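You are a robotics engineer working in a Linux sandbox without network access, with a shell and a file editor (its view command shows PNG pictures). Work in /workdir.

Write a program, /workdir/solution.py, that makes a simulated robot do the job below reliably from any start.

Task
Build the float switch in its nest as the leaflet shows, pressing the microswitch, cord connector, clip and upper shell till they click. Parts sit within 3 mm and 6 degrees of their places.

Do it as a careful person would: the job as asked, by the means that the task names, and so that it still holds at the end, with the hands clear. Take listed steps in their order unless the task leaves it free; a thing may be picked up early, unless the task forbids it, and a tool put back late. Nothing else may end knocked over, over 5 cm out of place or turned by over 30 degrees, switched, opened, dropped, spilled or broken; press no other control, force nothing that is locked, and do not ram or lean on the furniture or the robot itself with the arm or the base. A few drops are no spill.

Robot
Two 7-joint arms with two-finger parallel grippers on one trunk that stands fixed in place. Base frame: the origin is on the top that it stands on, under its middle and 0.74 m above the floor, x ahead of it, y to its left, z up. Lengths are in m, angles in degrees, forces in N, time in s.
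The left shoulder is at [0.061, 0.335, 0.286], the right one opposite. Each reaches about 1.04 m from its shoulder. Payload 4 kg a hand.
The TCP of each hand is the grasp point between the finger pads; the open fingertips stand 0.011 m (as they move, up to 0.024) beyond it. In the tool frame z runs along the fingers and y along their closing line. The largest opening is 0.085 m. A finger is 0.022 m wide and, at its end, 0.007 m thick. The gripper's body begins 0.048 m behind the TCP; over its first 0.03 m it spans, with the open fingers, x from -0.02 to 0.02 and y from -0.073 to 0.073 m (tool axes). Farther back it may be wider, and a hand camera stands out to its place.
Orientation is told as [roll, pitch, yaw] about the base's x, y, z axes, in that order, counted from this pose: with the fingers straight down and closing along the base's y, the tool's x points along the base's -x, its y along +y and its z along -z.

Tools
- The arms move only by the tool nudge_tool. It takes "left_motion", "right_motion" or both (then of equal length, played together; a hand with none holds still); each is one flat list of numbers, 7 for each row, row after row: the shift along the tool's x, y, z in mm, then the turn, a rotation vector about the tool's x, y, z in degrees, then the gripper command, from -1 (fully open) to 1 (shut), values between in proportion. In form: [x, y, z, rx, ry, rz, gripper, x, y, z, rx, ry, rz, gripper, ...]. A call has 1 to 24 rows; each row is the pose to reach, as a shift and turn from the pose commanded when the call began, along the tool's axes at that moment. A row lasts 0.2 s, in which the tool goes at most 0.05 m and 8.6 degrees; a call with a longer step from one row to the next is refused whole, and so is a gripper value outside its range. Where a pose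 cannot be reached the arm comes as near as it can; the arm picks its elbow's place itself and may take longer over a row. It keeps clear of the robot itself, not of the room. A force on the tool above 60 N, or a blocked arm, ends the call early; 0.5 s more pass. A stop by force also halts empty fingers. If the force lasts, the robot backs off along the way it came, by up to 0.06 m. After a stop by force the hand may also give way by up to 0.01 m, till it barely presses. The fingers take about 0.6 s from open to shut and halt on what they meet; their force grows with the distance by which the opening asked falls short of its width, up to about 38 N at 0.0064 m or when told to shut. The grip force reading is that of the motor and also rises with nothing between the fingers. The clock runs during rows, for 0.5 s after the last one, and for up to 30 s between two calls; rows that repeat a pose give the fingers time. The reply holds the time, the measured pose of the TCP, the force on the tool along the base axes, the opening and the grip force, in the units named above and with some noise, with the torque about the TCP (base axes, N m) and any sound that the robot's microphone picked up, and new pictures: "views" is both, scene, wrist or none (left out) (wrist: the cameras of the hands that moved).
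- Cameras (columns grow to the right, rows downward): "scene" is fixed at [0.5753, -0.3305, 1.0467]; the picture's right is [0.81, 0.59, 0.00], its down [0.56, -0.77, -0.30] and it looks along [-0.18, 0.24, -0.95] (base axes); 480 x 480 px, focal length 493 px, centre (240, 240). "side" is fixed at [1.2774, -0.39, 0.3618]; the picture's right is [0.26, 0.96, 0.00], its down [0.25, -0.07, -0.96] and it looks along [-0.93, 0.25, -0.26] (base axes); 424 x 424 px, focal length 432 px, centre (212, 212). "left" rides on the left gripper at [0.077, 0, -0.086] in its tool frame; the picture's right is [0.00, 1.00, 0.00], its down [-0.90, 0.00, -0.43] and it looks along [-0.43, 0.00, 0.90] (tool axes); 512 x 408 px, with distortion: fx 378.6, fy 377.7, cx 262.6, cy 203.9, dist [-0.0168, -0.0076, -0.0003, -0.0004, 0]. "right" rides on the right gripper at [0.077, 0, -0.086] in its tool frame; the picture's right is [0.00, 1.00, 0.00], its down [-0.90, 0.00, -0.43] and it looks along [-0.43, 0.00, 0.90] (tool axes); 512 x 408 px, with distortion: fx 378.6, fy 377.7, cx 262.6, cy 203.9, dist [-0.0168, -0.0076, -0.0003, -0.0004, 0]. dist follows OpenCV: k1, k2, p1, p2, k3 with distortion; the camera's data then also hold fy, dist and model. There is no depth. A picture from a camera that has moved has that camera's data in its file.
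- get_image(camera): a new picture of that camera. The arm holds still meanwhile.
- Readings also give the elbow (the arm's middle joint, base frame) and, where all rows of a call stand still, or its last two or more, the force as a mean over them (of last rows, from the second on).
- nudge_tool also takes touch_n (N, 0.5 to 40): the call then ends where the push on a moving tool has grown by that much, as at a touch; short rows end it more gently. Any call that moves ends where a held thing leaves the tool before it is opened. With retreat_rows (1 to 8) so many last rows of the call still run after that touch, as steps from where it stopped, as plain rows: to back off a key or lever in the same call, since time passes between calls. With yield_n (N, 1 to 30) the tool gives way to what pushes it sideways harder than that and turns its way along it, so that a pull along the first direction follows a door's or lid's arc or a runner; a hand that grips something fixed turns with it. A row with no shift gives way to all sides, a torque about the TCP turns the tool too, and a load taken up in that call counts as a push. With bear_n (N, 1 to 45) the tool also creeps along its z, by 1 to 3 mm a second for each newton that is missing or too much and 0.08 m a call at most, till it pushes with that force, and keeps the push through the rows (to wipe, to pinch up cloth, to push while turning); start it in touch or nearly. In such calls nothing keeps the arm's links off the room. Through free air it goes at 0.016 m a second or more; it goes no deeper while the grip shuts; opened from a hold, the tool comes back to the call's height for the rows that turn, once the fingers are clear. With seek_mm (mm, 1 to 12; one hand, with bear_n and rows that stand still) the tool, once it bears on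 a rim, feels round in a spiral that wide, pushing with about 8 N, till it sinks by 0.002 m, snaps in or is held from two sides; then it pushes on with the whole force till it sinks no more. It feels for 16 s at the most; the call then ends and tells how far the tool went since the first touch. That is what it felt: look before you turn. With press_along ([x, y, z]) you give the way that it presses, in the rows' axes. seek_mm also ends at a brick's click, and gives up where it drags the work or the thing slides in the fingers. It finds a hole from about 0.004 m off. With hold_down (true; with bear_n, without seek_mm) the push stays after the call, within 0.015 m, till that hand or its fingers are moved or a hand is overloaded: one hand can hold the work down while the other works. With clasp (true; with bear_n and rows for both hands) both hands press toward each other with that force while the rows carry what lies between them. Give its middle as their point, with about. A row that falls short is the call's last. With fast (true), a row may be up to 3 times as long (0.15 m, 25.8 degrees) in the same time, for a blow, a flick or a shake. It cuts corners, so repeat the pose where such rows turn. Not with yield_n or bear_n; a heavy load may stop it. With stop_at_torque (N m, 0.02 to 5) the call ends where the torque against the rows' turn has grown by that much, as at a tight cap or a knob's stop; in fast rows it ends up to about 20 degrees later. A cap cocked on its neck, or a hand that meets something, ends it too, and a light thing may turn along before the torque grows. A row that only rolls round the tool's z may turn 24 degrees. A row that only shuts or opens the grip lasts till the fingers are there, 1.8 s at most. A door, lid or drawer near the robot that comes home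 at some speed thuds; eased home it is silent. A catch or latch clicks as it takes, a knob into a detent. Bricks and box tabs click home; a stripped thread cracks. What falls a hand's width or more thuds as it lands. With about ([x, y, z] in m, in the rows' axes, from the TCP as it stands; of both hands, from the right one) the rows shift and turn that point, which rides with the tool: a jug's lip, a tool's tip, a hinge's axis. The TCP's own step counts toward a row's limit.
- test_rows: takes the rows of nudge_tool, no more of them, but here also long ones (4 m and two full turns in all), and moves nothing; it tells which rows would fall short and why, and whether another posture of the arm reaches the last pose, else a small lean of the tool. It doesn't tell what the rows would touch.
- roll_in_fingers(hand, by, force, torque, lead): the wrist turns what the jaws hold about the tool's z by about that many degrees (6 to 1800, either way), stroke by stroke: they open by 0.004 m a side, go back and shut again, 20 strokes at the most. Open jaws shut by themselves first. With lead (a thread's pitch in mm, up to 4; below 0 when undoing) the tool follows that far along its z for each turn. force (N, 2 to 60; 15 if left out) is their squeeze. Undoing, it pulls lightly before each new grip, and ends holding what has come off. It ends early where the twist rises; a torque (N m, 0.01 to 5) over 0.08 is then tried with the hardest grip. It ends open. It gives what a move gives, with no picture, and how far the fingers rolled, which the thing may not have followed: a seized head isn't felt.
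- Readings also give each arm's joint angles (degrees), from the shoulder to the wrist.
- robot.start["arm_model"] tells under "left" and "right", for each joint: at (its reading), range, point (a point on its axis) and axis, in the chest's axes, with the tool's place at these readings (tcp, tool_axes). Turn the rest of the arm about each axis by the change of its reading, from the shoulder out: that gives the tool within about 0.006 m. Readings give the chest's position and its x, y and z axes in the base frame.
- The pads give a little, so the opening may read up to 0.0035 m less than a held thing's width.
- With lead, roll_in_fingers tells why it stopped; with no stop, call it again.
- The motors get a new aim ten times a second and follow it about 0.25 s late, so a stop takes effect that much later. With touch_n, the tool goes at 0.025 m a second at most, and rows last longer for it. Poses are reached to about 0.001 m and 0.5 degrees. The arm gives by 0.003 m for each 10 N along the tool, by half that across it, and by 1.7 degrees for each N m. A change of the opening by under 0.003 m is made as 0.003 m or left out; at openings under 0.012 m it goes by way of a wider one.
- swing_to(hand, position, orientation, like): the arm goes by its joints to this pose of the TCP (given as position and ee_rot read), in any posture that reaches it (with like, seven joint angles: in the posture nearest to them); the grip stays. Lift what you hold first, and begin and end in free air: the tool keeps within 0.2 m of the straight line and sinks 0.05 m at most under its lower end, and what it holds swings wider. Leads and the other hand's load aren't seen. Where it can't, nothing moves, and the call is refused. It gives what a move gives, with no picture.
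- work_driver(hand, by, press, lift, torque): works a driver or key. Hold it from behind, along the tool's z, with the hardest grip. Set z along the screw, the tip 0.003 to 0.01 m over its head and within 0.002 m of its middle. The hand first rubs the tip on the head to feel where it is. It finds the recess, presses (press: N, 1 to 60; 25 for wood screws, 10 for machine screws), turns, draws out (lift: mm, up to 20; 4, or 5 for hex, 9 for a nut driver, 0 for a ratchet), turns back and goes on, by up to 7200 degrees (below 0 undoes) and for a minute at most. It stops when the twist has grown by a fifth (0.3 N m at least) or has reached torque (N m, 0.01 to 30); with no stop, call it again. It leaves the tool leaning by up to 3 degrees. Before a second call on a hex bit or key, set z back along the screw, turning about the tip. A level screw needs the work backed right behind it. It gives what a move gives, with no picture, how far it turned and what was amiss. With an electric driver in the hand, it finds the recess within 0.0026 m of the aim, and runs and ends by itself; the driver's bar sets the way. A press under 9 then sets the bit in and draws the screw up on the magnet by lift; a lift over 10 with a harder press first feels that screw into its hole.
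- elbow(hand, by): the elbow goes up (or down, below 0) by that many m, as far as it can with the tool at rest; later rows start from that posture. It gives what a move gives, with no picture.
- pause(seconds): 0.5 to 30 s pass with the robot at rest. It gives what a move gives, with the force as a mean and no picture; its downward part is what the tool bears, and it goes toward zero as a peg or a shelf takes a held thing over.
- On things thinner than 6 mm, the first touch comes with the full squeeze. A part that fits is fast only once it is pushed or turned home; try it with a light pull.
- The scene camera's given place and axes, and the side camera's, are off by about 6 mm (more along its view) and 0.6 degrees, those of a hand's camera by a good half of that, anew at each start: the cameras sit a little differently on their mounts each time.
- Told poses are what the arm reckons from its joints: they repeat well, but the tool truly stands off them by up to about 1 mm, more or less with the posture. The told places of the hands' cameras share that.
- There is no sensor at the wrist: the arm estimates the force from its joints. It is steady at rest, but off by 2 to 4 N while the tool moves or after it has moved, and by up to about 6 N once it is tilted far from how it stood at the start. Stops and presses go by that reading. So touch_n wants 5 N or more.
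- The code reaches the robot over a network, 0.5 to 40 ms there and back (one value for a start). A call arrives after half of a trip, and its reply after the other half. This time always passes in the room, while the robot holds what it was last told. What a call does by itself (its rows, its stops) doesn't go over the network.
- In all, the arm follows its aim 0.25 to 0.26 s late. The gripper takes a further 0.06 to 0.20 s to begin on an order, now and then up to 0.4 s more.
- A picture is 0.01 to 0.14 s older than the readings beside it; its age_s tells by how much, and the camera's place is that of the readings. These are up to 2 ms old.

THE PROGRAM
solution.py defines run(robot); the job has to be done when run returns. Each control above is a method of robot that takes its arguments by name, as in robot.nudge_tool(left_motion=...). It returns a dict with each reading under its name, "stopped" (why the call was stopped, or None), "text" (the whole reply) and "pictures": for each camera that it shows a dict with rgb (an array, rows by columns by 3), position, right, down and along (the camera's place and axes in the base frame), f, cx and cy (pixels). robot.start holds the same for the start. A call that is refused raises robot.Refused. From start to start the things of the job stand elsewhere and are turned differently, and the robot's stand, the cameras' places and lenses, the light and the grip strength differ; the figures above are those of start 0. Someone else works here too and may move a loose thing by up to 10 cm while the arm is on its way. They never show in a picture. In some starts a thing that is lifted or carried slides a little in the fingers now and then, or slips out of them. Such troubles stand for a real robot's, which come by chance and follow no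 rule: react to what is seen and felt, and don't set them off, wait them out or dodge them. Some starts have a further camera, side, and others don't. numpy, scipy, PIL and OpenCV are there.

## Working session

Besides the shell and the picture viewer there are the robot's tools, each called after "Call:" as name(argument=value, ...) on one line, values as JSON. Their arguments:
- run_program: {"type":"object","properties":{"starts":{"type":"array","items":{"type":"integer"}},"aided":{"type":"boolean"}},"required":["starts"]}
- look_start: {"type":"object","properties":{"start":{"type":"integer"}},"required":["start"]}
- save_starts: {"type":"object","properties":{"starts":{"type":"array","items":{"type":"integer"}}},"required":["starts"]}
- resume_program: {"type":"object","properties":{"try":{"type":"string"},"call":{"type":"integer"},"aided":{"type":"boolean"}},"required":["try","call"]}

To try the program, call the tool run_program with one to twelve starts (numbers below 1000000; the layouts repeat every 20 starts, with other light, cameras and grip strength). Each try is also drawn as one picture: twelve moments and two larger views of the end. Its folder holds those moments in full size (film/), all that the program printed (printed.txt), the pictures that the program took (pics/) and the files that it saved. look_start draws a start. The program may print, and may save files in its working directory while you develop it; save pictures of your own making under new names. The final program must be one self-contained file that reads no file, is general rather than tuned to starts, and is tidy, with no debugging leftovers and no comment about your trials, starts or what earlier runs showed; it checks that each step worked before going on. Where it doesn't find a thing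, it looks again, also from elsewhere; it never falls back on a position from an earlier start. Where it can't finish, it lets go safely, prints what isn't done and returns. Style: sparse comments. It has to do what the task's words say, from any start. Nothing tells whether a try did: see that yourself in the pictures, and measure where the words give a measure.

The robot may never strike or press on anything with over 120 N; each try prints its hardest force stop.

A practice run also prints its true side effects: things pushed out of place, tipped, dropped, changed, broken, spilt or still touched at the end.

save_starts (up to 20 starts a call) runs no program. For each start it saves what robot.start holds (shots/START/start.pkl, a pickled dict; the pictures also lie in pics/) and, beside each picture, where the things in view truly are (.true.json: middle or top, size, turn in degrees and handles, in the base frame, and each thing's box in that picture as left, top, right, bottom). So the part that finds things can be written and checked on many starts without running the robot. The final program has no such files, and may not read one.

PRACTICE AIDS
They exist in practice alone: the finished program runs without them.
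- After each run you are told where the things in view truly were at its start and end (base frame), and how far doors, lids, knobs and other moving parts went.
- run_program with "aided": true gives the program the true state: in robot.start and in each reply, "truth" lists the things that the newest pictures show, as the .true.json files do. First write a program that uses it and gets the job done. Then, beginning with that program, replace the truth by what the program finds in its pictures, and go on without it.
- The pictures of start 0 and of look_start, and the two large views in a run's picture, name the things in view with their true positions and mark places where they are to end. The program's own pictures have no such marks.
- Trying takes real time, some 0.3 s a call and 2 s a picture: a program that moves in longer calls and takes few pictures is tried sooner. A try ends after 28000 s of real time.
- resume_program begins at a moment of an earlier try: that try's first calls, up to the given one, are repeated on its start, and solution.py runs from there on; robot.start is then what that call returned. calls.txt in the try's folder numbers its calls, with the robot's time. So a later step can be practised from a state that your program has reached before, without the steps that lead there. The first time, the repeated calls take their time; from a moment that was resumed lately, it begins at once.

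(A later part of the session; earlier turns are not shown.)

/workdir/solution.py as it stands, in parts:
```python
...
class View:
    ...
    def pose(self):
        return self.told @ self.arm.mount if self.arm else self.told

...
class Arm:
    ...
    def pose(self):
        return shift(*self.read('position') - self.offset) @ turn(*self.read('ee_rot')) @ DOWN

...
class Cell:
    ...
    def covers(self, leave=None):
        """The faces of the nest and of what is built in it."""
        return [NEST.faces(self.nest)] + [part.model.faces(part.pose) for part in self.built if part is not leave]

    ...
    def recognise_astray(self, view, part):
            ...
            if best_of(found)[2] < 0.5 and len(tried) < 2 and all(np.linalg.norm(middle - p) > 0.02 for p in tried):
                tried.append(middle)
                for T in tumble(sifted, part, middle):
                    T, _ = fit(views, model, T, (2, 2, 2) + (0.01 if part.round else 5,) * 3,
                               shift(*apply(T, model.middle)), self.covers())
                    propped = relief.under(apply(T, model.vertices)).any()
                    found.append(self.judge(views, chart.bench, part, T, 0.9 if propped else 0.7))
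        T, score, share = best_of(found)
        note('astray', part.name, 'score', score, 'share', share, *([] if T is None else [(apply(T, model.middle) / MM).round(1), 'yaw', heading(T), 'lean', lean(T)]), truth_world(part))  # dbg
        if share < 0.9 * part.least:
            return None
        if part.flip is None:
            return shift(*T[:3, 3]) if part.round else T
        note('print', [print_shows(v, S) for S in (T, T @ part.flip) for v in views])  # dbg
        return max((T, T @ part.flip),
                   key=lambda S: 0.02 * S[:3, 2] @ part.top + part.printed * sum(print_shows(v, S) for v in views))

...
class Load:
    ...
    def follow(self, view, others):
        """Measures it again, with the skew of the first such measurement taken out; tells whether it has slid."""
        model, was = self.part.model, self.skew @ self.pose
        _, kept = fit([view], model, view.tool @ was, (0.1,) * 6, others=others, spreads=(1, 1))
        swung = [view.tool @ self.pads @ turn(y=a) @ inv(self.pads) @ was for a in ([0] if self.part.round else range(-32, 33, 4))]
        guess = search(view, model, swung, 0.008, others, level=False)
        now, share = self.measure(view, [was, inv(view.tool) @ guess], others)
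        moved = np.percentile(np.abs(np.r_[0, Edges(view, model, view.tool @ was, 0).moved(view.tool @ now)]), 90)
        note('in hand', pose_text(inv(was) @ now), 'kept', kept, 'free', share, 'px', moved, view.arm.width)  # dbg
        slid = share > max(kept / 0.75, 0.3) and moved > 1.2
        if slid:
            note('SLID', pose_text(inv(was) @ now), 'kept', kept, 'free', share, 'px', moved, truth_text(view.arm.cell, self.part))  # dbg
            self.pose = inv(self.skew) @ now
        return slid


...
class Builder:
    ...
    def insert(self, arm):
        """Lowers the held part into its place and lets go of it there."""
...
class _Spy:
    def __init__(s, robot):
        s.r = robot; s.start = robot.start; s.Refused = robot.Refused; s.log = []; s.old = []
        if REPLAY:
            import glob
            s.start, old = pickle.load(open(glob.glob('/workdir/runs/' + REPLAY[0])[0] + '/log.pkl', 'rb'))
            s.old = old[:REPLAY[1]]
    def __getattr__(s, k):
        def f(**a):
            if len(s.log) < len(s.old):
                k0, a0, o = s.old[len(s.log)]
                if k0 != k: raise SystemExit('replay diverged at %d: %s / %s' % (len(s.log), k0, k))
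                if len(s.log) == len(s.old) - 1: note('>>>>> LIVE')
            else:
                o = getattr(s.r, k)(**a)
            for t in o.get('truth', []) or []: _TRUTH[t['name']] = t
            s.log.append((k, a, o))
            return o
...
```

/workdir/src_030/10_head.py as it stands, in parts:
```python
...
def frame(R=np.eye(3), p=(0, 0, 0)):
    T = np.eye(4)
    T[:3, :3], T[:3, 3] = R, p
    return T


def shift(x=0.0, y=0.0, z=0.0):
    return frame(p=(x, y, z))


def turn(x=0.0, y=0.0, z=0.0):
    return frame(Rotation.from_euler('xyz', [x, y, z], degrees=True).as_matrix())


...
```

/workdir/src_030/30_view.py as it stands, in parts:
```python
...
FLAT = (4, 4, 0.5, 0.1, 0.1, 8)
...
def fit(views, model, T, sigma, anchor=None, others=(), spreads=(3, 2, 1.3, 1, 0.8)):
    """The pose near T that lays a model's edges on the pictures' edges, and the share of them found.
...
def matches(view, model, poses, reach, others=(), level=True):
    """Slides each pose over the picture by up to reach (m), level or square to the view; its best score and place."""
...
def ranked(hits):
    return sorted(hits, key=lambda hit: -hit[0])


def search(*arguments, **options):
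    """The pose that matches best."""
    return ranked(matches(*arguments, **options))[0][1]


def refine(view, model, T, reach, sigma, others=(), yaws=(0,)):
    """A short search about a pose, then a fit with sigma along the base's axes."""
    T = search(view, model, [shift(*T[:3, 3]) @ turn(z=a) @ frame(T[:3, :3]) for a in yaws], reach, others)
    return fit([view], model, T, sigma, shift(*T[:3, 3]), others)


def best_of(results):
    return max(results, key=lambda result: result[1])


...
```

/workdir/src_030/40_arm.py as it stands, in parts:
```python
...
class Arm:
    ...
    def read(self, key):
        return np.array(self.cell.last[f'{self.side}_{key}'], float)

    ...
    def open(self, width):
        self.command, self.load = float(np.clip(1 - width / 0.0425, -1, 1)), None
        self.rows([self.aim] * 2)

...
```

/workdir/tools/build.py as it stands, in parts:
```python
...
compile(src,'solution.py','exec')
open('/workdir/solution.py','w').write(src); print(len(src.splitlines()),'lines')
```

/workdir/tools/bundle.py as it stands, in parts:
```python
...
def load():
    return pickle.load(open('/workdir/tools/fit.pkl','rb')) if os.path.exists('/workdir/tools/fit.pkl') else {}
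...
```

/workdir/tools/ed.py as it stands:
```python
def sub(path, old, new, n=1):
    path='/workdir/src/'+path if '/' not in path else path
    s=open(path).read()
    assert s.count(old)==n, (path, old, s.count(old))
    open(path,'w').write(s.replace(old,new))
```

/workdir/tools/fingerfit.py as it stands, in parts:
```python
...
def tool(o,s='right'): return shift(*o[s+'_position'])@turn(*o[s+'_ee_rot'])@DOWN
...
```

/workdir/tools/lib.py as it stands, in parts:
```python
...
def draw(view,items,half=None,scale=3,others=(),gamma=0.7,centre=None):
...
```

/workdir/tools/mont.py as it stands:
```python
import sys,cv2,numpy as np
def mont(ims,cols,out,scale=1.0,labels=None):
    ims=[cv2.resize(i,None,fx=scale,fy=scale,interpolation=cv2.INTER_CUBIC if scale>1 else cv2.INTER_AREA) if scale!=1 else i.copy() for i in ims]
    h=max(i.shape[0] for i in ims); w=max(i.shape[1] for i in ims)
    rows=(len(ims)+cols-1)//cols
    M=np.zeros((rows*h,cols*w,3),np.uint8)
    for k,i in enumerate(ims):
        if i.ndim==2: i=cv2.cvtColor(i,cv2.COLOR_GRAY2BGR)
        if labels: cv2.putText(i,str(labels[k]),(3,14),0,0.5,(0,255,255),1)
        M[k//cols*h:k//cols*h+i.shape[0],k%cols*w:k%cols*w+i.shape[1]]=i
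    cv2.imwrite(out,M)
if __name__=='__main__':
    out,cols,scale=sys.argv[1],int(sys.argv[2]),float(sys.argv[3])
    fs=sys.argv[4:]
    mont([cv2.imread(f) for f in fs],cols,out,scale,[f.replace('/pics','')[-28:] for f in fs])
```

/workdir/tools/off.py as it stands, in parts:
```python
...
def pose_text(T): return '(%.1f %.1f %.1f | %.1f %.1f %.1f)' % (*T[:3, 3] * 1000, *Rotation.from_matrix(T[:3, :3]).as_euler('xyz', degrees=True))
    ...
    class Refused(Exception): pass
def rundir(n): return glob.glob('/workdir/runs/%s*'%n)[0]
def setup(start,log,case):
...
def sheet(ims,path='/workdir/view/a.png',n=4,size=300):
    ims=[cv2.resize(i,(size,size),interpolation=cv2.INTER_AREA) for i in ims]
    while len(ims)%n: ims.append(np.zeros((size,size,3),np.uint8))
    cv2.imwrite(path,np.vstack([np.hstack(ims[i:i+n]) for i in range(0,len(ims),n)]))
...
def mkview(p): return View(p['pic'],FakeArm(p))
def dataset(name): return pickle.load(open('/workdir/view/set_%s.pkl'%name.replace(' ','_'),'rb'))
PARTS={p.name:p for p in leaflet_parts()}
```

```bash
cd /workdir; cat > tools/t_c33.py <<'EOF'
exec(open('/workdir/tools/off.py').read())
p=PARTS['ball cage']; ims=[]
c=next(c for c in dataset('ball cage') if c['run']=='030_start33')
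v=mkview(c['pics'][0])
ims.append(v.rgb[...,::-1].astype(np.uint8))
for off in ((0,0),(0.004,0),(0,0.005)):
    spot=c['T'][:3,3]+[*off,0]
    hits=ranked(matches(v, p.model, [shift(*spot[:2]) @ turn(z=yaw) for yaw in range(0,360,8)], 0.02))
    for s,T in hits[:8]:
        R,sh=refine(v,p.model,T,0.006,FLAT,yaws=(0,-4,4))
        print(round(s,2),pose_text(T),'->',pose_text(R),round(sh,2))
        if off==(0,0) and len(ims)<8: ims.append(draw(v,[(p.model,R)],half=60))
    print()
sheet(ims,n=4,size=380)
EOF
python3 tools/t_c33.py
```

```text
7.74 (422.1 -169.4 0.0 | 0.0 0.0 168.0) -> (422.6 -169.2 -0.1 | -0.0 -0.0 168.5) 0.3
7.29 (422.1 -169.4 0.0 | 0.0 0.0 176.0) -> (422.1 -169.8 -0.0 | -0.0 -0.0 173.0) 0.67
7.03 (422.6 -169.9 0.0 | 0.0 0.0 -8.0) -> (422.7 -169.0 0.0 | -0.0 0.0 -11.5) 0.31
6.53 (422.1 -168.0 0.0 | 0.0 0.0 -16.0) -> (422.7 -169.0 0.0 | -0.0 0.0 -11.5) 0.31
6.18 (425.3 -166.5 0.0 | 0.0 0.0 160.0) -> (423.6 -168.3 -0.0 | 0.0 -0.0 164.2) 0.28
5.5 (420.0 -164.6 0.0 | 0.0 0.0 -24.0) -> (425.3 -166.0 0.0 | 0.0 -0.0 -20.7) 0.23
5.27 (423.1 -166.0 0.0 | 0.0 0.0 152.0) -> (424.5 -166.1 -0.1 | -0.0 -0.0 155.9) 0.22
5.19 (422.1 -170.9 0.0 | 0.0 0.0 0.0) -> (422.3 -169.8 0.0 | 0.0 0.0 -6.9) 0.53

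7.6 (421.8 -168.9 0.0 | 0.0 0.0 168.0) -> (422.4 -168.9 -0.1 | 0.0 -0.0 168.6) 0.31
7.17 (421.8 -169.4 0.0 | 0.0 0.0 176.0) -> (422.1 -169.8 -0.0 | -0.0 -0.0 173.0) 0.67
6.96 (422.3 -169.9 0.0 | 0.0 0.0 -8.0) -> (422.5 -169.0 0.1 | -0.0 0.0 -11.5) 0.31
6.56 (421.8 -168.0 0.0 | 0.0 0.0 -16.0) -> (422.5 -169.0 0.1 | -0.0 0.0 -11.5) 0.31
6.28 (424.4 -166.5 0.0 | 0.0 0.0 160.0) -> (423.5 -168.3 -0.0 | -0.0 -0.0 164.1) 0.28
5.46 (419.7 -164.6 0.0 | 0.0 0.0 -24.0) -> (425.5 -166.0 -0.1 | 0.0 0.0 -20.5) 0.23
5.35 (423.4 -166.0 0.0 | 0.0 0.0 152.0) -> (423.8 -165.9 -0.0 | 0.0 0.0 156.2) 0.21
5.12 (421.8 -170.4 0.0 | 0.0 0.0 0.0) -> (422.2 -169.8 0.0 | 0.0 -0.0 -6.9) 0.53

7.53 (422.6 -168.8 0.0 | 0.0 0.0 168.0) -> (422.2 -169.1 -0.1 | 0.0 -0.0 168.5) 0.3
7.37 (422.1 -169.7 0.0 | 0.0 0.0 176.0) -> (422.1 -169.8 -0.0 | -0.0 -0.0 173.0) 0.67
7.0 (422.6 -169.7 0.0 | 0.0 0.0 -8.0) -> (422.7 -168.8 0.1 | -0.0 0.0 -11.5) 0.31
6.42 (422.1 -167.8 0.0 | 0.0 0.0 -16.0) -> (422.7 -168.8 0.1 | -0.0 0.0 -11.5) 0.31
6.15 (424.7 -166.3 0.0 | 0.0 0.0 160.0) -> (423.6 -168.2 -0.0 | 0.0 -0.0 164.4) 0.29
5.42 (420.0 -164.9 0.0 | 0.0 0.0 -24.0) -> (425.2 -166.3 -0.0 | 0.0 -0.0 -20.2) 0.23
5.37 (422.6 -169.7 0.0 | 0.0 0.0 0.0) -> (422.3 -169.8 0.0 | 0.0 0.0 -6.9) 0.52
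5.14 (423.1 -166.3 0.0 | 0.0 0.0 152.0) -> (424.5 -166.4 -0.0 | -0.0 0.0 156.2) 0.23
```

View /workdir/view/a.png

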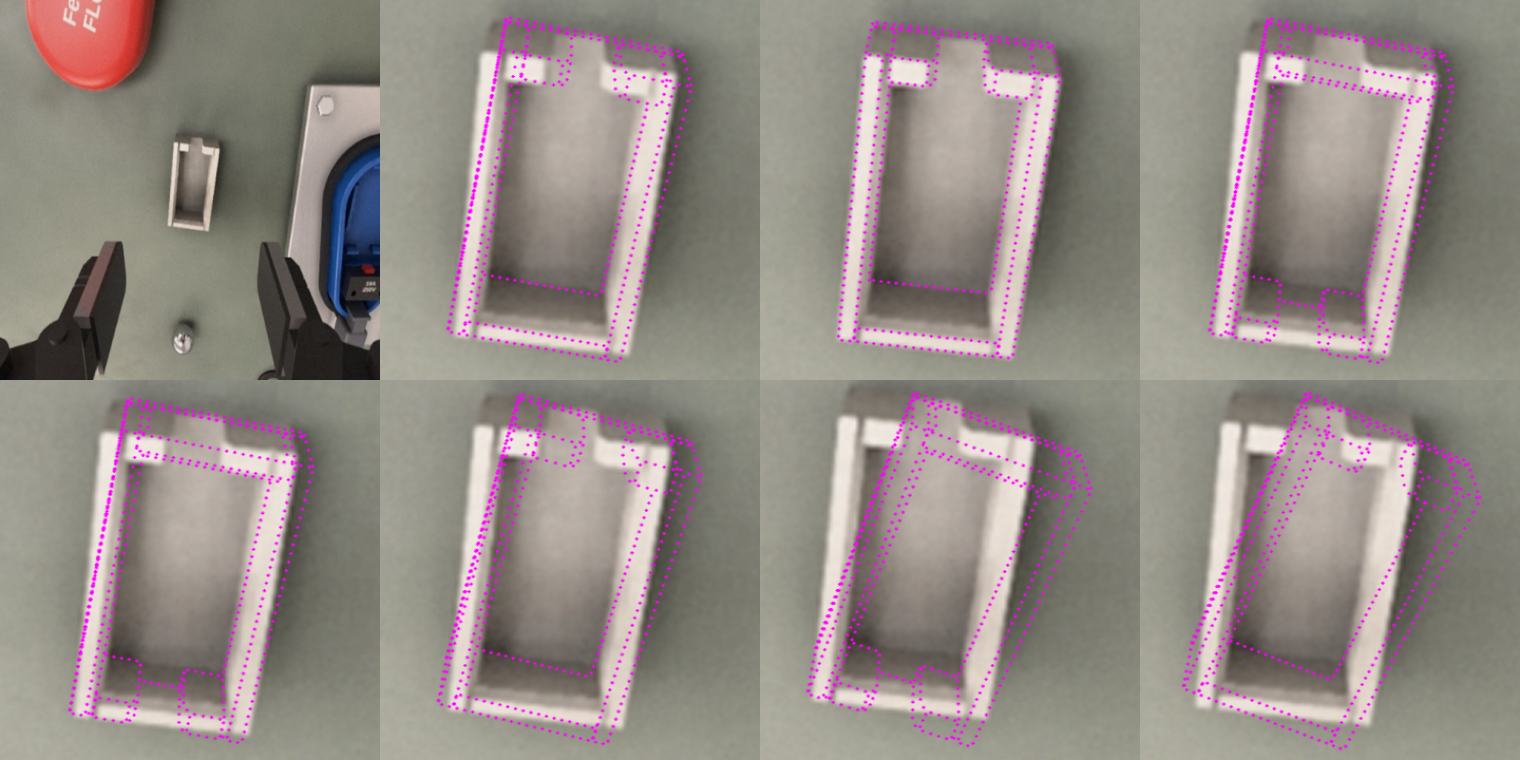

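```bash
cd /workdir; cat > /tmp/e.py <<'EOF'
exec(open('tools/ed.py').read())
sub('src/30_view.py','''    """A short search about a pose, then a fit with sigma along the base's axes."""
    T = search(view, model, [shift(*T[:3, 3]) @ turn(z=a) @ frame(T[:3, :3]) for a in yaws], reach, others)
    return fit([view], model, T, sigma, shift(*T[:3, 3]), others)
''','''    """Short searches about a pose, each followed by a fit with sigma along the base's axes; the best of them."""
    hits = matches(view, model, [shift(*T[:3, 3]) @ turn(z=a) @ frame(T[:3, :3]) for a in yaws], reach, others)
    return best_of(fit([view], model, T, sigma, shift(*T[:3, 3]), others) for _, T in hits)
''')
EOF
python3 /tmp/e.py; cat > tools/t_dir.py <<'EOF'
exec(open('/workdir/tools/off.py').read())
for name in ('ball cage','microswitch','cord connector','striker','lower shell','upper shell'):
    p=PARTS[name]; rows=[]; t0=time.time()
    half=shift(*p.model.middle)@turn(z=180)@shift(*-p.model.middle)
    for c in dataset(name):
        if c['run']=='030_start33' and name=='ball cage': c['T']=c['T']@half
        vs=[mkview(q) for q in c['pics']]
        op=[v for v in vs[1:] if abs(v.arm.width-p.width-0.016)<0.003 or abs(v.arm.width-p.width-0.008)<0.003]
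        vs=[vs[0]]+[v for v in op if np.linalg.norm((v.tool-c['T'])[:2,3])<0.04 and v.tool[2,3]<0.15][-2:]
        if len(vs)<3: continue
        row=[]
        for v in vs:
            r=[refine(v,p.model,T,0.004,FLAT,yaws=(0,-4,4)) for T in (c['T'],c['T']@half)]
            row+=[r[0][1],r[0][1]-r[1][1]]
        rows.append(row)
    rows=np.array(rows); print(name,len(rows),round(time.time()-t0)); print(np.sort(rows,axis=0)[[0,1,2,3,len(rows)//2]])
EOF
python3 tools/t_dir.py
```

```text
ball cage 36 16
[[0.596 0.021 0.656 0.053 0.611 0.085]
 [0.608 0.029 0.661 0.068 0.631 0.087]
 [0.662 0.031 0.666 0.074 0.637 0.093]
 [0.665 0.039 0.673 0.075 0.644 0.099]
 [0.707 0.084 0.729 0.138 0.675 0.133]]
microswitch 40 15
[[0.    0.    0.691 0.188 0.499 0.038]
 [0.463 0.098 0.704 0.218 0.635 0.15 ]
 [0.611 0.1   0.716 0.225 0.645 0.156]
 [0.626 0.145 0.723 0.23  0.668 0.186]
 [0.749 0.271 0.787 0.277 0.757 0.233]]
cord connector 40 15
[[ 0.     0.     0.021 -0.009  0.02   0.   ]
 [ 0.443  0.21   0.513  0.209  0.478  0.329]
 [ 0.473  0.222  0.543  0.249  0.506  0.353]
 [ 0.478  0.224  0.563  0.272  0.556  0.355]
 [ 0.558  0.321  0.651  0.369  0.712  0.425]]
striker 36 11
[[0.683 0.334 0.739 0.318 0.678 0.3  ]
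 [0.691 0.337 0.744 0.364 0.697 0.346]
 [0.698 0.34  0.765 0.372 0.709 0.35 ]
 [0.704 0.358 0.771 0.398 0.713 0.372]
 [0.775 0.437 0.839 0.483 0.781 0.483]]
lower shell 40 30
[[0.64  0.434 0.668 0.461 0.643 0.463]
 [0.66  0.443 0.695 0.484 0.652 0.476]
 [0.665 0.464 0.71  0.489 0.665 0.491]
 [0.673 0.471 0.711 0.489 0.671 0.495]
 [0.745 0.523 0.778 0.583 0.735 0.577]]
upper shell 35 23
[[0.343 0.026 0.814 0.658 0.741 0.612]
 [0.786 0.264 0.87  0.662 0.82  0.653]
 [0.832 0.61  0.873 0.688 0.829 0.664]
 [0.858 0.635 0.881 0.688 0.831 0.672]
 [0.905 0.715 0.93  0.749 0.884 0.746]]
```

```bash
cd /workdir; cat > tools/replay.py <<'EOF'
# replays a run's log through the run's own solution.py, offline; hook(ns) may patch it
import sys,pickle,glob,os,time
class Diverged(Exception): pass
def replay(run,hook=None,src=None):
    d=glob.glob('/workdir/runs/%s*'%run)[0]
    start,log=pickle.load(open(d+'/log.pkl','rb'))
    ns={}; code=src or open(d+'/solution.py').read()
    exec(compile(code,'sol','exec'),ns)
    ns['note']=lambda *a:None; ns['trace']=lambda *a:None
    ns.setdefault('pose_text',lambda T:''); ns.setdefault('truth_text',lambda *a:''); ns.setdefault('truth_world',lambda *a:''); ns['VERBOSE']=False
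    class R:
        class Refused(Exception): pass
        def __init__(s): s.start=start; s.log=[]
        def __getattr__(s,k):
            def f(**a):
                if len(s.log)>=len(log) or log[len(s.log)][0]!=k: raise Diverged(len(s.log))
                s.log.append(log[len(s.log)]); return s.log[-1][2]
            return f
    if hook: hook(ns)
    r=R()
    try: ns['Builder'](r).run()
    except Diverged as e: print('diverged at',e,'of',len(log))
    return ns
EOF
cat > tools/t_sits.py <<'EOF'
sys_path=__import__('sys').path.insert(0,'/workdir/tools')
from replay import *
import numpy as np
def hook(ns):
    old=ns['Builder'].sits; fit,shift,turn=ns['fit'],ns['shift'],ns['turn']
    def sits(self,view,part):
        ok=old(self,view,part)
        half=shift(*part.model.middle)@turn(z=180)@shift(*-part.model.middle)
        s=[fit([view],part.model,T,(1.5,1.5,1.5,2,2,2),others=self.cell.covers(part))[1] for T in (part.pose,part.pose@half)]
        print('%s %.2f/%.2f'%(part.name[-5:],*s),end='  ',flush=True)
        return ok
    ns['Builder'].sits=sits
for run in sys.argv[1:]:
    print(run,end=' '); replay(run,hook)
EOF
(time python3 tools/t_sits.py 030_start34 030_start35 030_start37 030_start38 030_start39 030_start33 > /tmp/a.txt) 2>&1 | grep real & python3 tools/t_sits.py 030_start41 030_start42 030_start43 030_start44 030_start47 > /tmp/b.txt; wait; cat /tmp/a.txt /tmp/b.txt
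```

```text
real	8m22.494s
030_start34 shell 0.77/0.19  Trouble: the microswitch is no longer there
witch 0.56/0.38  witch 0.77/0.26  ector 0.77/0.21  ector 0.78/0.27   cage 0.76/0.60  riker 0.77/0.28   ball 0.67/0.67  clip 0.75/0.75  clip 0.72/0.72  diverged at 229 of 275
030_start35 shell 0.66/0.20  witch 0.60/0.30  witch 0.62/0.33  ector 0.68/0.19  ector 0.66/0.27   cage 0.70/0.56  riker 0.61/0.25   ball 0.32/0.32  clip 0.59/0.60  clip 0.57/0.57  Trouble: the upper shell is no longer there
Trouble: the upper shell slipped out of the fingers
shell 0.83/0.13  shell 0.87/0.17  The float switch is built.
030_start37 shell 0.67/0.19  Trouble: the microswitch is no longer there
witch 0.64/0.38  witch 0.71/0.31  ector 0.71/0.26  ector 0.80/0.32   cage 0.75/0.63  riker 0.75/0.29   ball 0.50/0.46  clip 0.76/0.76  clip 0.74/0.74  shell 0.93/0.15  shell 0.91/0.16  The float switch is built.
030_start38 shell 0.77/0.20  witch 0.58/0.28  witch 0.72/0.24  ector 0.67/0.26  ector 0.76/0.28   cage 0.71/0.61  riker 0.66/0.27   ball 0.71/0.71  clip 0.83/0.83  clip 0.80/0.80  shell 0.92/0.13  shell 0.90/0.15  The float switch is built.
030_start39 shell 0.79/0.18  witch 0.77/0.36  witch 0.78/0.37  ector 0.78/0.27  ector 0.76/0.29   cage 0.76/0.61  riker 0.76/0.32   ball 0.68/0.68  clip 0.80/0.80  clip 0.78/0.78  shell 0.90/0.14  shell 0.90/0.13  The float switch is built.
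030_start33 shell 0.69/0.20  witch 0.73/0.32  witch 0.72/0.28  ector 0.74/0.21  ector 0.72/0.14   cage 0.55/0.71  Trouble: the striker does not go in
Trouble: the striker does not go in
Trouble: the striker is no longer there
Trouble: the striker does not go in
diverged at 456 of 624
030_start41 shell 0.79/0.18  witch 0.64/0.29  witch 0.66/0.28  ector 0.73/0.20  ector 0.83/0.25   cage 0.77/0.60  riker 0.78/0.30  Trouble: the steel ball slipped out of the fingers
Trouble: the steel ball slipped out of the fingers
 ball 0.70/0.69  clip 0.79/0.79  clip 0.79/0.79  shell 0.69/0.14  shell 0.93/0.16  The float switch is built.
030_start42 shell 0.79/0.17  witch 0.58/0.36  witch 0.78/0.32  ector 0.79/0.23  ector 0.81/0.18   cage 0.79/0.61  riker 0.78/0.30   ball 0.71/0.71  clip 0.80/0.80  clip 0.77/0.78  shell 0.89/0.14  shell 0.93/0.17  The float switch is built.
030_start43 shell 0.78/0.20  witch 0.66/0.44  witch 0.82/0.28  ector 0.83/0.25  ector 0.82/0.20   cage 0.78/0.61  riker 0.78/0.34   ball 0.72/0.71  clip 0.80/0.80  clip 0.79/0.78  shell 0.94/0.13  shell 0.93/0.16  The float switch is built.
030_start44 Trouble: the lower shell is no longer there
shell 0.83/0.22  Trouble: the microswitch slipped out of the fingers
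witch 0.66/0.23  witch 0.71/0.26  ector 0.78/0.22  ector 0.72/0.30   cage 0.75/0.59  riker 0.81/0.30   ball 0.45/0.45  clip 0.83/0.83  clip 0.84/0.84  shell 0.66/0.13  shell 0.91/0.16  The float switch is built.
030_start47 shell 0.81/0.22  witch 0.74/0.33  witch 0.75/0.30  ector 0.70/0.23  ector 0.74/0.27   cage 0.77/0.61  riker 0.77/0.26   ball 0.67/0.67  clip 0.73/0.73  clip 0.72/0.72  shell 0.73/0.15  shell 0.90/0.14  The float switch is built.
```

Call:
save_starts(starts=[1021,1022,1023,1024,1025,1026,1027,1028,1029,1030,1031,1032,1033,1034,1035,1037,1038,1039,1040,1041])

```text
shots/1021: start.pkl, pics/000_scene.true.json, pics/000_right.true.json, pics/000_left.true.json, pics/000_side.true.json
shots/1022: start.pkl, pics/000_scene.true.json, pics/000_right.true.json, pics/000_left.true.json, pics/000_side.true.json
shots/1023: start.pkl, pics/000_scene.true.json, pics/000_right.true.json, pics/000_left.true.json, pics/000_side.true.json
shots/1024: start.pkl, pics/000_scene.true.json, pics/000_right.true.json, pics/000_left.true.json, pics/000_side.true.json
shots/1025: start.pkl, pics/000_scene.true.json, pics/000_right.true.json, pics/000_left.true.json, pics/000_side.true.json
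shots/1026: start.pkl, pics/000_scene.true.json, pics/000_right.true.json, pics/000_left.true.json, pics/000_side.true.json
shots/1027: start.pkl, pics/000_scene.true.json, pics/000_right.true.json, pics/000_left.true.json, pics/000_side.true.json
shots/1028: start.pkl, pics/000_scene.true.json, pics/000_right.true.json, pics/000_left.true.json, pics/000_side.true.json
shots/1029: start.pkl, pics/000_scene.true.json, pics/000_right.true.json, pics/000_left.true.json, pics/000_side.true.json
shots/1030: start.pkl, pics/000_scene.true.json, pics/000_right.true.json, pics/000_left.true.json, pics/000_side.true.json
shots/1031: start.pkl, pics/000_scene.true.json, pics/000_right.true.json, pics/000_left.true.json, pics/000_side.true.json
shots/1032: start.pkl, pics/000_scene.true.json, pics/000_right.true.json, pics/000_left.true.json, pics/000_side.true.json
shots/1033: start.pkl, pics/000_scene.true.json, pics/000_right.true.json, pics/000_left.true.json, pics/000_side.true.json
shots/1034: start.pkl, pics/000_scene.true.json, pics/000_right.true.json, pics/000_left.true.json, pics/000_side.true.json
shots/1035: start.pkl, pics/000_scene.true.json, pics/000_right.true.json, pics/000_left.true.json, pics/000_side.true.json
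shots/1037: start.pkl, pics/000_scene.true.json, pics/000_right.true.json, pics/000_left.true.json, pics/000_side.true.json
shots/1038: start.pkl, pics/000_scene.true.json, pics/000_right.true.json, pics/000_left.true.json, pics/000_side.true.json
shots/1039: start.pkl, pics/000_scene.true.json, pics/000_right.true.json, pics/000_left.true.json, pics/000_side.true.json
shots/1040: start.pkl, pics/000_scene.true.json, pics/000_right.true.json, pics/000_left.true.json, pics/000_side.true.json
shots/1041: start.pkl, pics/000_scene.true.json, pics/000_right.true.json, pics/000_left.true.json, pics/000_side.true.json
```

Call:
save_starts(starts=[1042,1043,1044,1045,1046,1047,1048,1049,1050,1051,1052,1053,1054,1055,1057,1058,1059,1060,1061,1062])

```text
shots/1042: start.pkl, pics/000_scene.true.json, pics/000_right.true.json, pics/000_left.true.json, pics/000_side.true.json
shots/1043: start.pkl, pics/000_scene.true.json, pics/000_right.true.json, pics/000_left.true.json, pics/000_side.true.json
shots/1044: start.pkl, pics/000_scene.true.json, pics/000_right.true.json, pics/000_left.true.json, pics/000_side.true.json
shots/1045: start.pkl, pics/000_scene.true.json, pics/000_right.true.json, pics/000_left.true.json, pics/000_side.true.json
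shots/1046: start.pkl, pics/000_scene.true.json, pics/000_right.true.json, pics/000_left.true.json, pics/000_side.true.json
shots/1047: start.pkl, pics/000_scene.true.json, pics/000_right.true.json, pics/000_left.true.json, pics/000_side.true.json
shots/1048: start.pkl, pics/000_scene.true.json, pics/000_right.true.json, pics/000_left.true.json, pics/000_side.true.json
shots/1049: start.pkl, pics/000_scene.true.json, pics/000_right.true.json, pics/000_left.true.json, pics/000_side.true.json
shots/1050: start.pkl, pics/000_scene.true.json, pics/000_right.true.json, pics/000_left.true.json, pics/000_side.true.json
shots/1051: start.pkl, pics/000_scene.true.json, pics/000_right.true.json, pics/000_left.true.json, pics/000_side.true.json
shots/1052: start.pkl, pics/000_scene.true.json, pics/000_right.true.json, pics/000_left.true.json, pics/000_side.true.json
shots/1053: start.pkl, pics/000_scene.true.json, pics/000_right.true.json, pics/000_left.true.json, pics/000_side.true.json
shots/1054: start.pkl, pics/000_scene.true.json, pics/000_right.true.json, pics/000_left.true.json, pics/000_side.true.json
shots/1055: start.pkl, pics/000_scene.true.json, pics/000_right.true.json, pics/000_left.true.json, pics/000_side.true.json
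shots/1057: start.pkl, pics/000_scene.true.json, pics/000_right.true.json, pics/000_left.true.json, pics/000_side.true.json
shots/1058: start.pkl, pics/000_scene.true.json, pics/000_right.true.json, pics/000_left.true.json, pics/000_side.true.json
shots/1059: start.pkl, pics/000_scene.true.json, pics/000_right.true.json, pics/000_left.true.json, pics/000_side.true.json
shots/1060: start.pkl, pics/000_scene.true.json, pics/000_right.true.json, pics/000_left.true.json, pics/000_side.true.json
shots/1061: start.pkl, pics/000_scene.true.json, pics/000_right.true.json, pics/000_left.true.json, pics/000_side.true.json
shots/1062: start.pkl, pics/000_scene.true.json, pics/000_right.true.json, pics/000_left.true.json, pics/000_side.true.json
```

Call:
save_starts(starts=[1063,1064,1065,1066,1067,1068,1069,1070,1071,1072,1073,1074,1075,1077,1078,1079,1080,1081,1082,1083])

```text
shots/1063: start.pkl, pics/000_scene.true.json, pics/000_right.true.json, pics/000_left.true.json, pics/000_side.true.json
shots/1064: start.pkl, pics/000_scene.true.json, pics/000_right.true.json, pics/000_left.true.json, pics/000_side.true.json
shots/1065: start.pkl, pics/000_scene.true.json, pics/000_right.true.json, pics/000_left.true.json, pics/000_side.true.json
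shots/1066: start.pkl, pics/000_scene.true.json, pics/000_right.true.json, pics/000_left.true.json, pics/000_side.true.json
shots/1067: start.pkl, pics/000_scene.true.json, pics/000_right.true.json, pics/000_left.true.json, pics/000_side.true.json
shots/1068: start.pkl, pics/000_scene.true.json, pics/000_right.true.json, pics/000_left.true.json, pics/000_side.true.json
shots/1069: start.pkl, pics/000_scene.true.json, pics/000_right.true.json, pics/000_left.true.json, pics/000_side.true.json
shots/1070: start.pkl, pics/000_scene.true.json, pics/000_right.true.json, pics/000_left.true.json, pics/000_side.true.json
shots/1071: start.pkl, pics/000_scene.true.json, pics/000_right.true.json, pics/000_left.true.json, pics/000_side.true.json
shots/1072: start.pkl, pics/000_scene.true.json, pics/000_right.true.json, pics/000_left.true.json, pics/000_side.true.json
shots/1073: start.pkl, pics/000_scene.true.json, pics/000_right.true.json, pics/000_left.true.json, pics/000_side.true.json
shots/1074: start.pkl, pics/000_scene.true.json, pics/000_right.true.json, pics/000_left.true.json, pics/000_side.true.json
shots/1075: start.pkl, pics/000_scene.true.json, pics/000_right.true.json, pics/000_left.true.json, pics/000_side.true.json
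shots/1077: start.pkl, pics/000_scene.true.json, pics/000_right.true.json, pics/000_left.true.json, pics/000_side.true.json
shots/1078: start.pkl, pics/000_scene.true.json, pics/000_right.true.json, pics/000_left.true.json, pics/000_side.true.json
shots/1079: start.pkl, pics/000_scene.true.json, pics/000_right.true.json, pics/000_left.true.json, pics/000_side.true.json
shots/1080: start.pkl, pics/000_scene.true.json, pics/000_right.true.json, pics/000_left.true.json, pics/000_side.true.json
shots/1081: start.pkl, pics/000_scene.true.json, pics/000_right.true.json, pics/000_left.true.json, pics/000_side.true.json
shots/1082: start.pkl, pics/000_scene.true.json, pics/000_right.true.json, pics/000_left.true.json, pics/000_side.true.json
shots/1083: start.pkl, pics/000_scene.true.json, pics/000_right.true.json, pics/000_left.true.json, pics/000_side.true.json
```

Call:
save_starts(starts=[1084,1085,1086,1087,1088,1089,1090,1091,1092,1093,1094,1095,1097,1098,1099,1100,1101,1102,1103,1104])

```text
shots/1084: start.pkl, pics/000_scene.true.json, pics/000_right.true.json, pics/000_left.true.json, pics/000_side.true.json
shots/1085: start.pkl, pics/000_scene.true.json, pics/000_right.true.json, pics/000_left.true.json, pics/000_side.true.json
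shots/1086: start.pkl, pics/000_scene.true.json, pics/000_right.true.json, pics/000_left.true.json, pics/000_side.true.json
shots/1087: start.pkl, pics/000_scene.true.json, pics/000_right.true.json, pics/000_left.true.json, pics/000_side.true.json
shots/1088: start.pkl, pics/000_scene.true.json, pics/000_right.true.json, pics/000_left.true.json, pics/000_side.true.json
shots/1089: start.pkl, pics/000_scene.true.json, pics/000_right.true.json, pics/000_left.true.json, pics/000_side.true.json
shots/1090: start.pkl, pics/000_scene.true.json, pics/000_right.true.json, pics/000_left.true.json, pics/000_side.true.json
shots/1091: start.pkl, pics/000_scene.true.json, pics/000_right.true.json, pics/000_left.true.json, pics/000_side.true.json
shots/1092: start.pkl, pics/000_scene.true.json, pics/000_right.true.json, pics/000_left.true.json, pics/000_side.true.json
shots/1093: start.pkl, pics/000_scene.true.json, pics/000_right.true.json, pics/000_left.true.json, pics/000_side.true.json
shots/1094: start.pkl, pics/000_scene.true.json, pics/000_right.true.json, pics/000_left.true.json, pics/000_side.true.json
shots/1095: start.pkl, pics/000_scene.true.json, pics/000_right.true.json, pics/000_left.true.json, pics/000_side.true.json
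shots/1097: start.pkl, pics/000_scene.true.json, pics/000_right.true.json, pics/000_left.true.json, pics/000_side.true.json
shots/1098: start.pkl, pics/000_scene.true.json, pics/000_right.true.json, pics/000_left.true.json, pics/000_side.true.json
shots/1099: start.pkl, pics/000_scene.true.json, pics/000_right.true.json, pics/000_left.true.json, pics/000_side.true.json
shots/1100: start.pkl, pics/000_scene.true.json, pics/000_right.true.json, pics/000_left.true.json, pics/000_side.true.json
shots/1101: start.pkl, pics/000_scene.true.json, pics/000_right.true.json, pics/000_left.true.json, pics/000_side.true.json
shots/1102: start.pkl, pics/000_scene.true.json, pics/000_right.true.json, pics/000_left.true.json, pics/000_side.true.json
shots/1103: start.pkl, pics/000_scene.true.json, pics/000_right.true.json, pics/000_left.true.json, pics/000_side.true.json
shots/1104: start.pkl, pics/000_scene.true.json, pics/000_right.true.json, pics/000_left.true.json, pics/000_side.true.json
```

```bash
cd /workdir; python3 -c "
import json
t=json.load(open('shots/1000/pics/000_scene.true.json'))
print(json.dumps(t)[:2500])"
```

```text
{"time_s": 0.0, "things": [{"name": "lower shell", "centre": [0.15, 0.067, 0.009], "size": [0.102, 0.052, 0.017], "yaw": -81.0, "tilt": 0, "foot_top_z": [0.0, 0.017], "box": [255, 374, 293, 423]}, {"name": "ball cage", "centre": [0.26, -0.038, 0.008], "size": [0.046, 0.027, 0.016], "yaw": 13.0, "tilt": 0, "foot_top_z": [0.0, 0.016], "box": [254, 311, 280, 333]}, {"name": "striker", "centre": [0.405, -0.215, 0.01], "size": [0.016, 0.019, 0.02], "yaw": -114.0, "tilt": 0, "foot_top_z": [0.0, 0.02], "box": [264, 209, 273, 220]}, {"name": "steel ball", "centre": [0.501, -0.2, 0.01], "size": [0.019, 0.019, 0.019], "yaw": -26.0, "tilt": 0, "foot_top_z": [0.0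, 0.019], "box": [227, 186, 236, 195]}, {"name": "microswitch", "centre": [0.28, -0.171, 0.005], "size": [0.019, 0.028, 0.01], "yaw": 154.0, "tilt": 0, "foot_top_z": [0.0, 0.011], "box": [293, 262, 309, 274]}, {"name": "cord connector", "centre": [0.424, 0.046, 0.008], "size": [0.03, 0.016, 0.016], "yaw": -91.0, "tilt": 0, "foot_top_z": [0.0, 0.016], "box": [177, 292, 189, 304]}, {"name": "cage clip", "centre": [0.721, -0.03, 0.008], "size": [0.052, 0.033, 0.016], "yaw": 28.0, "tilt": 0, "foot_top_z": [0.0, 0.016], "box": [90, 174, 117, 193]}, {"name": "upper shell", "centre": [0.514, -0.35, 0.014], "size": [0.106, 0.057, 0.028], "yaw": -64.0, "tilt": 0, "foot_top_z": [0.0, 0.029], "box": [256, 114, 285, 162]}, {"name": "leaflet", "centre": [0.433, 0.254, 0.133], "size": [0.42, 0.193, 0.265], "yaw": -5.0, "tilt": 0, "foot_top_z": [0.0, 0.265], "box": [0, 284, 214, 480]}]}
```

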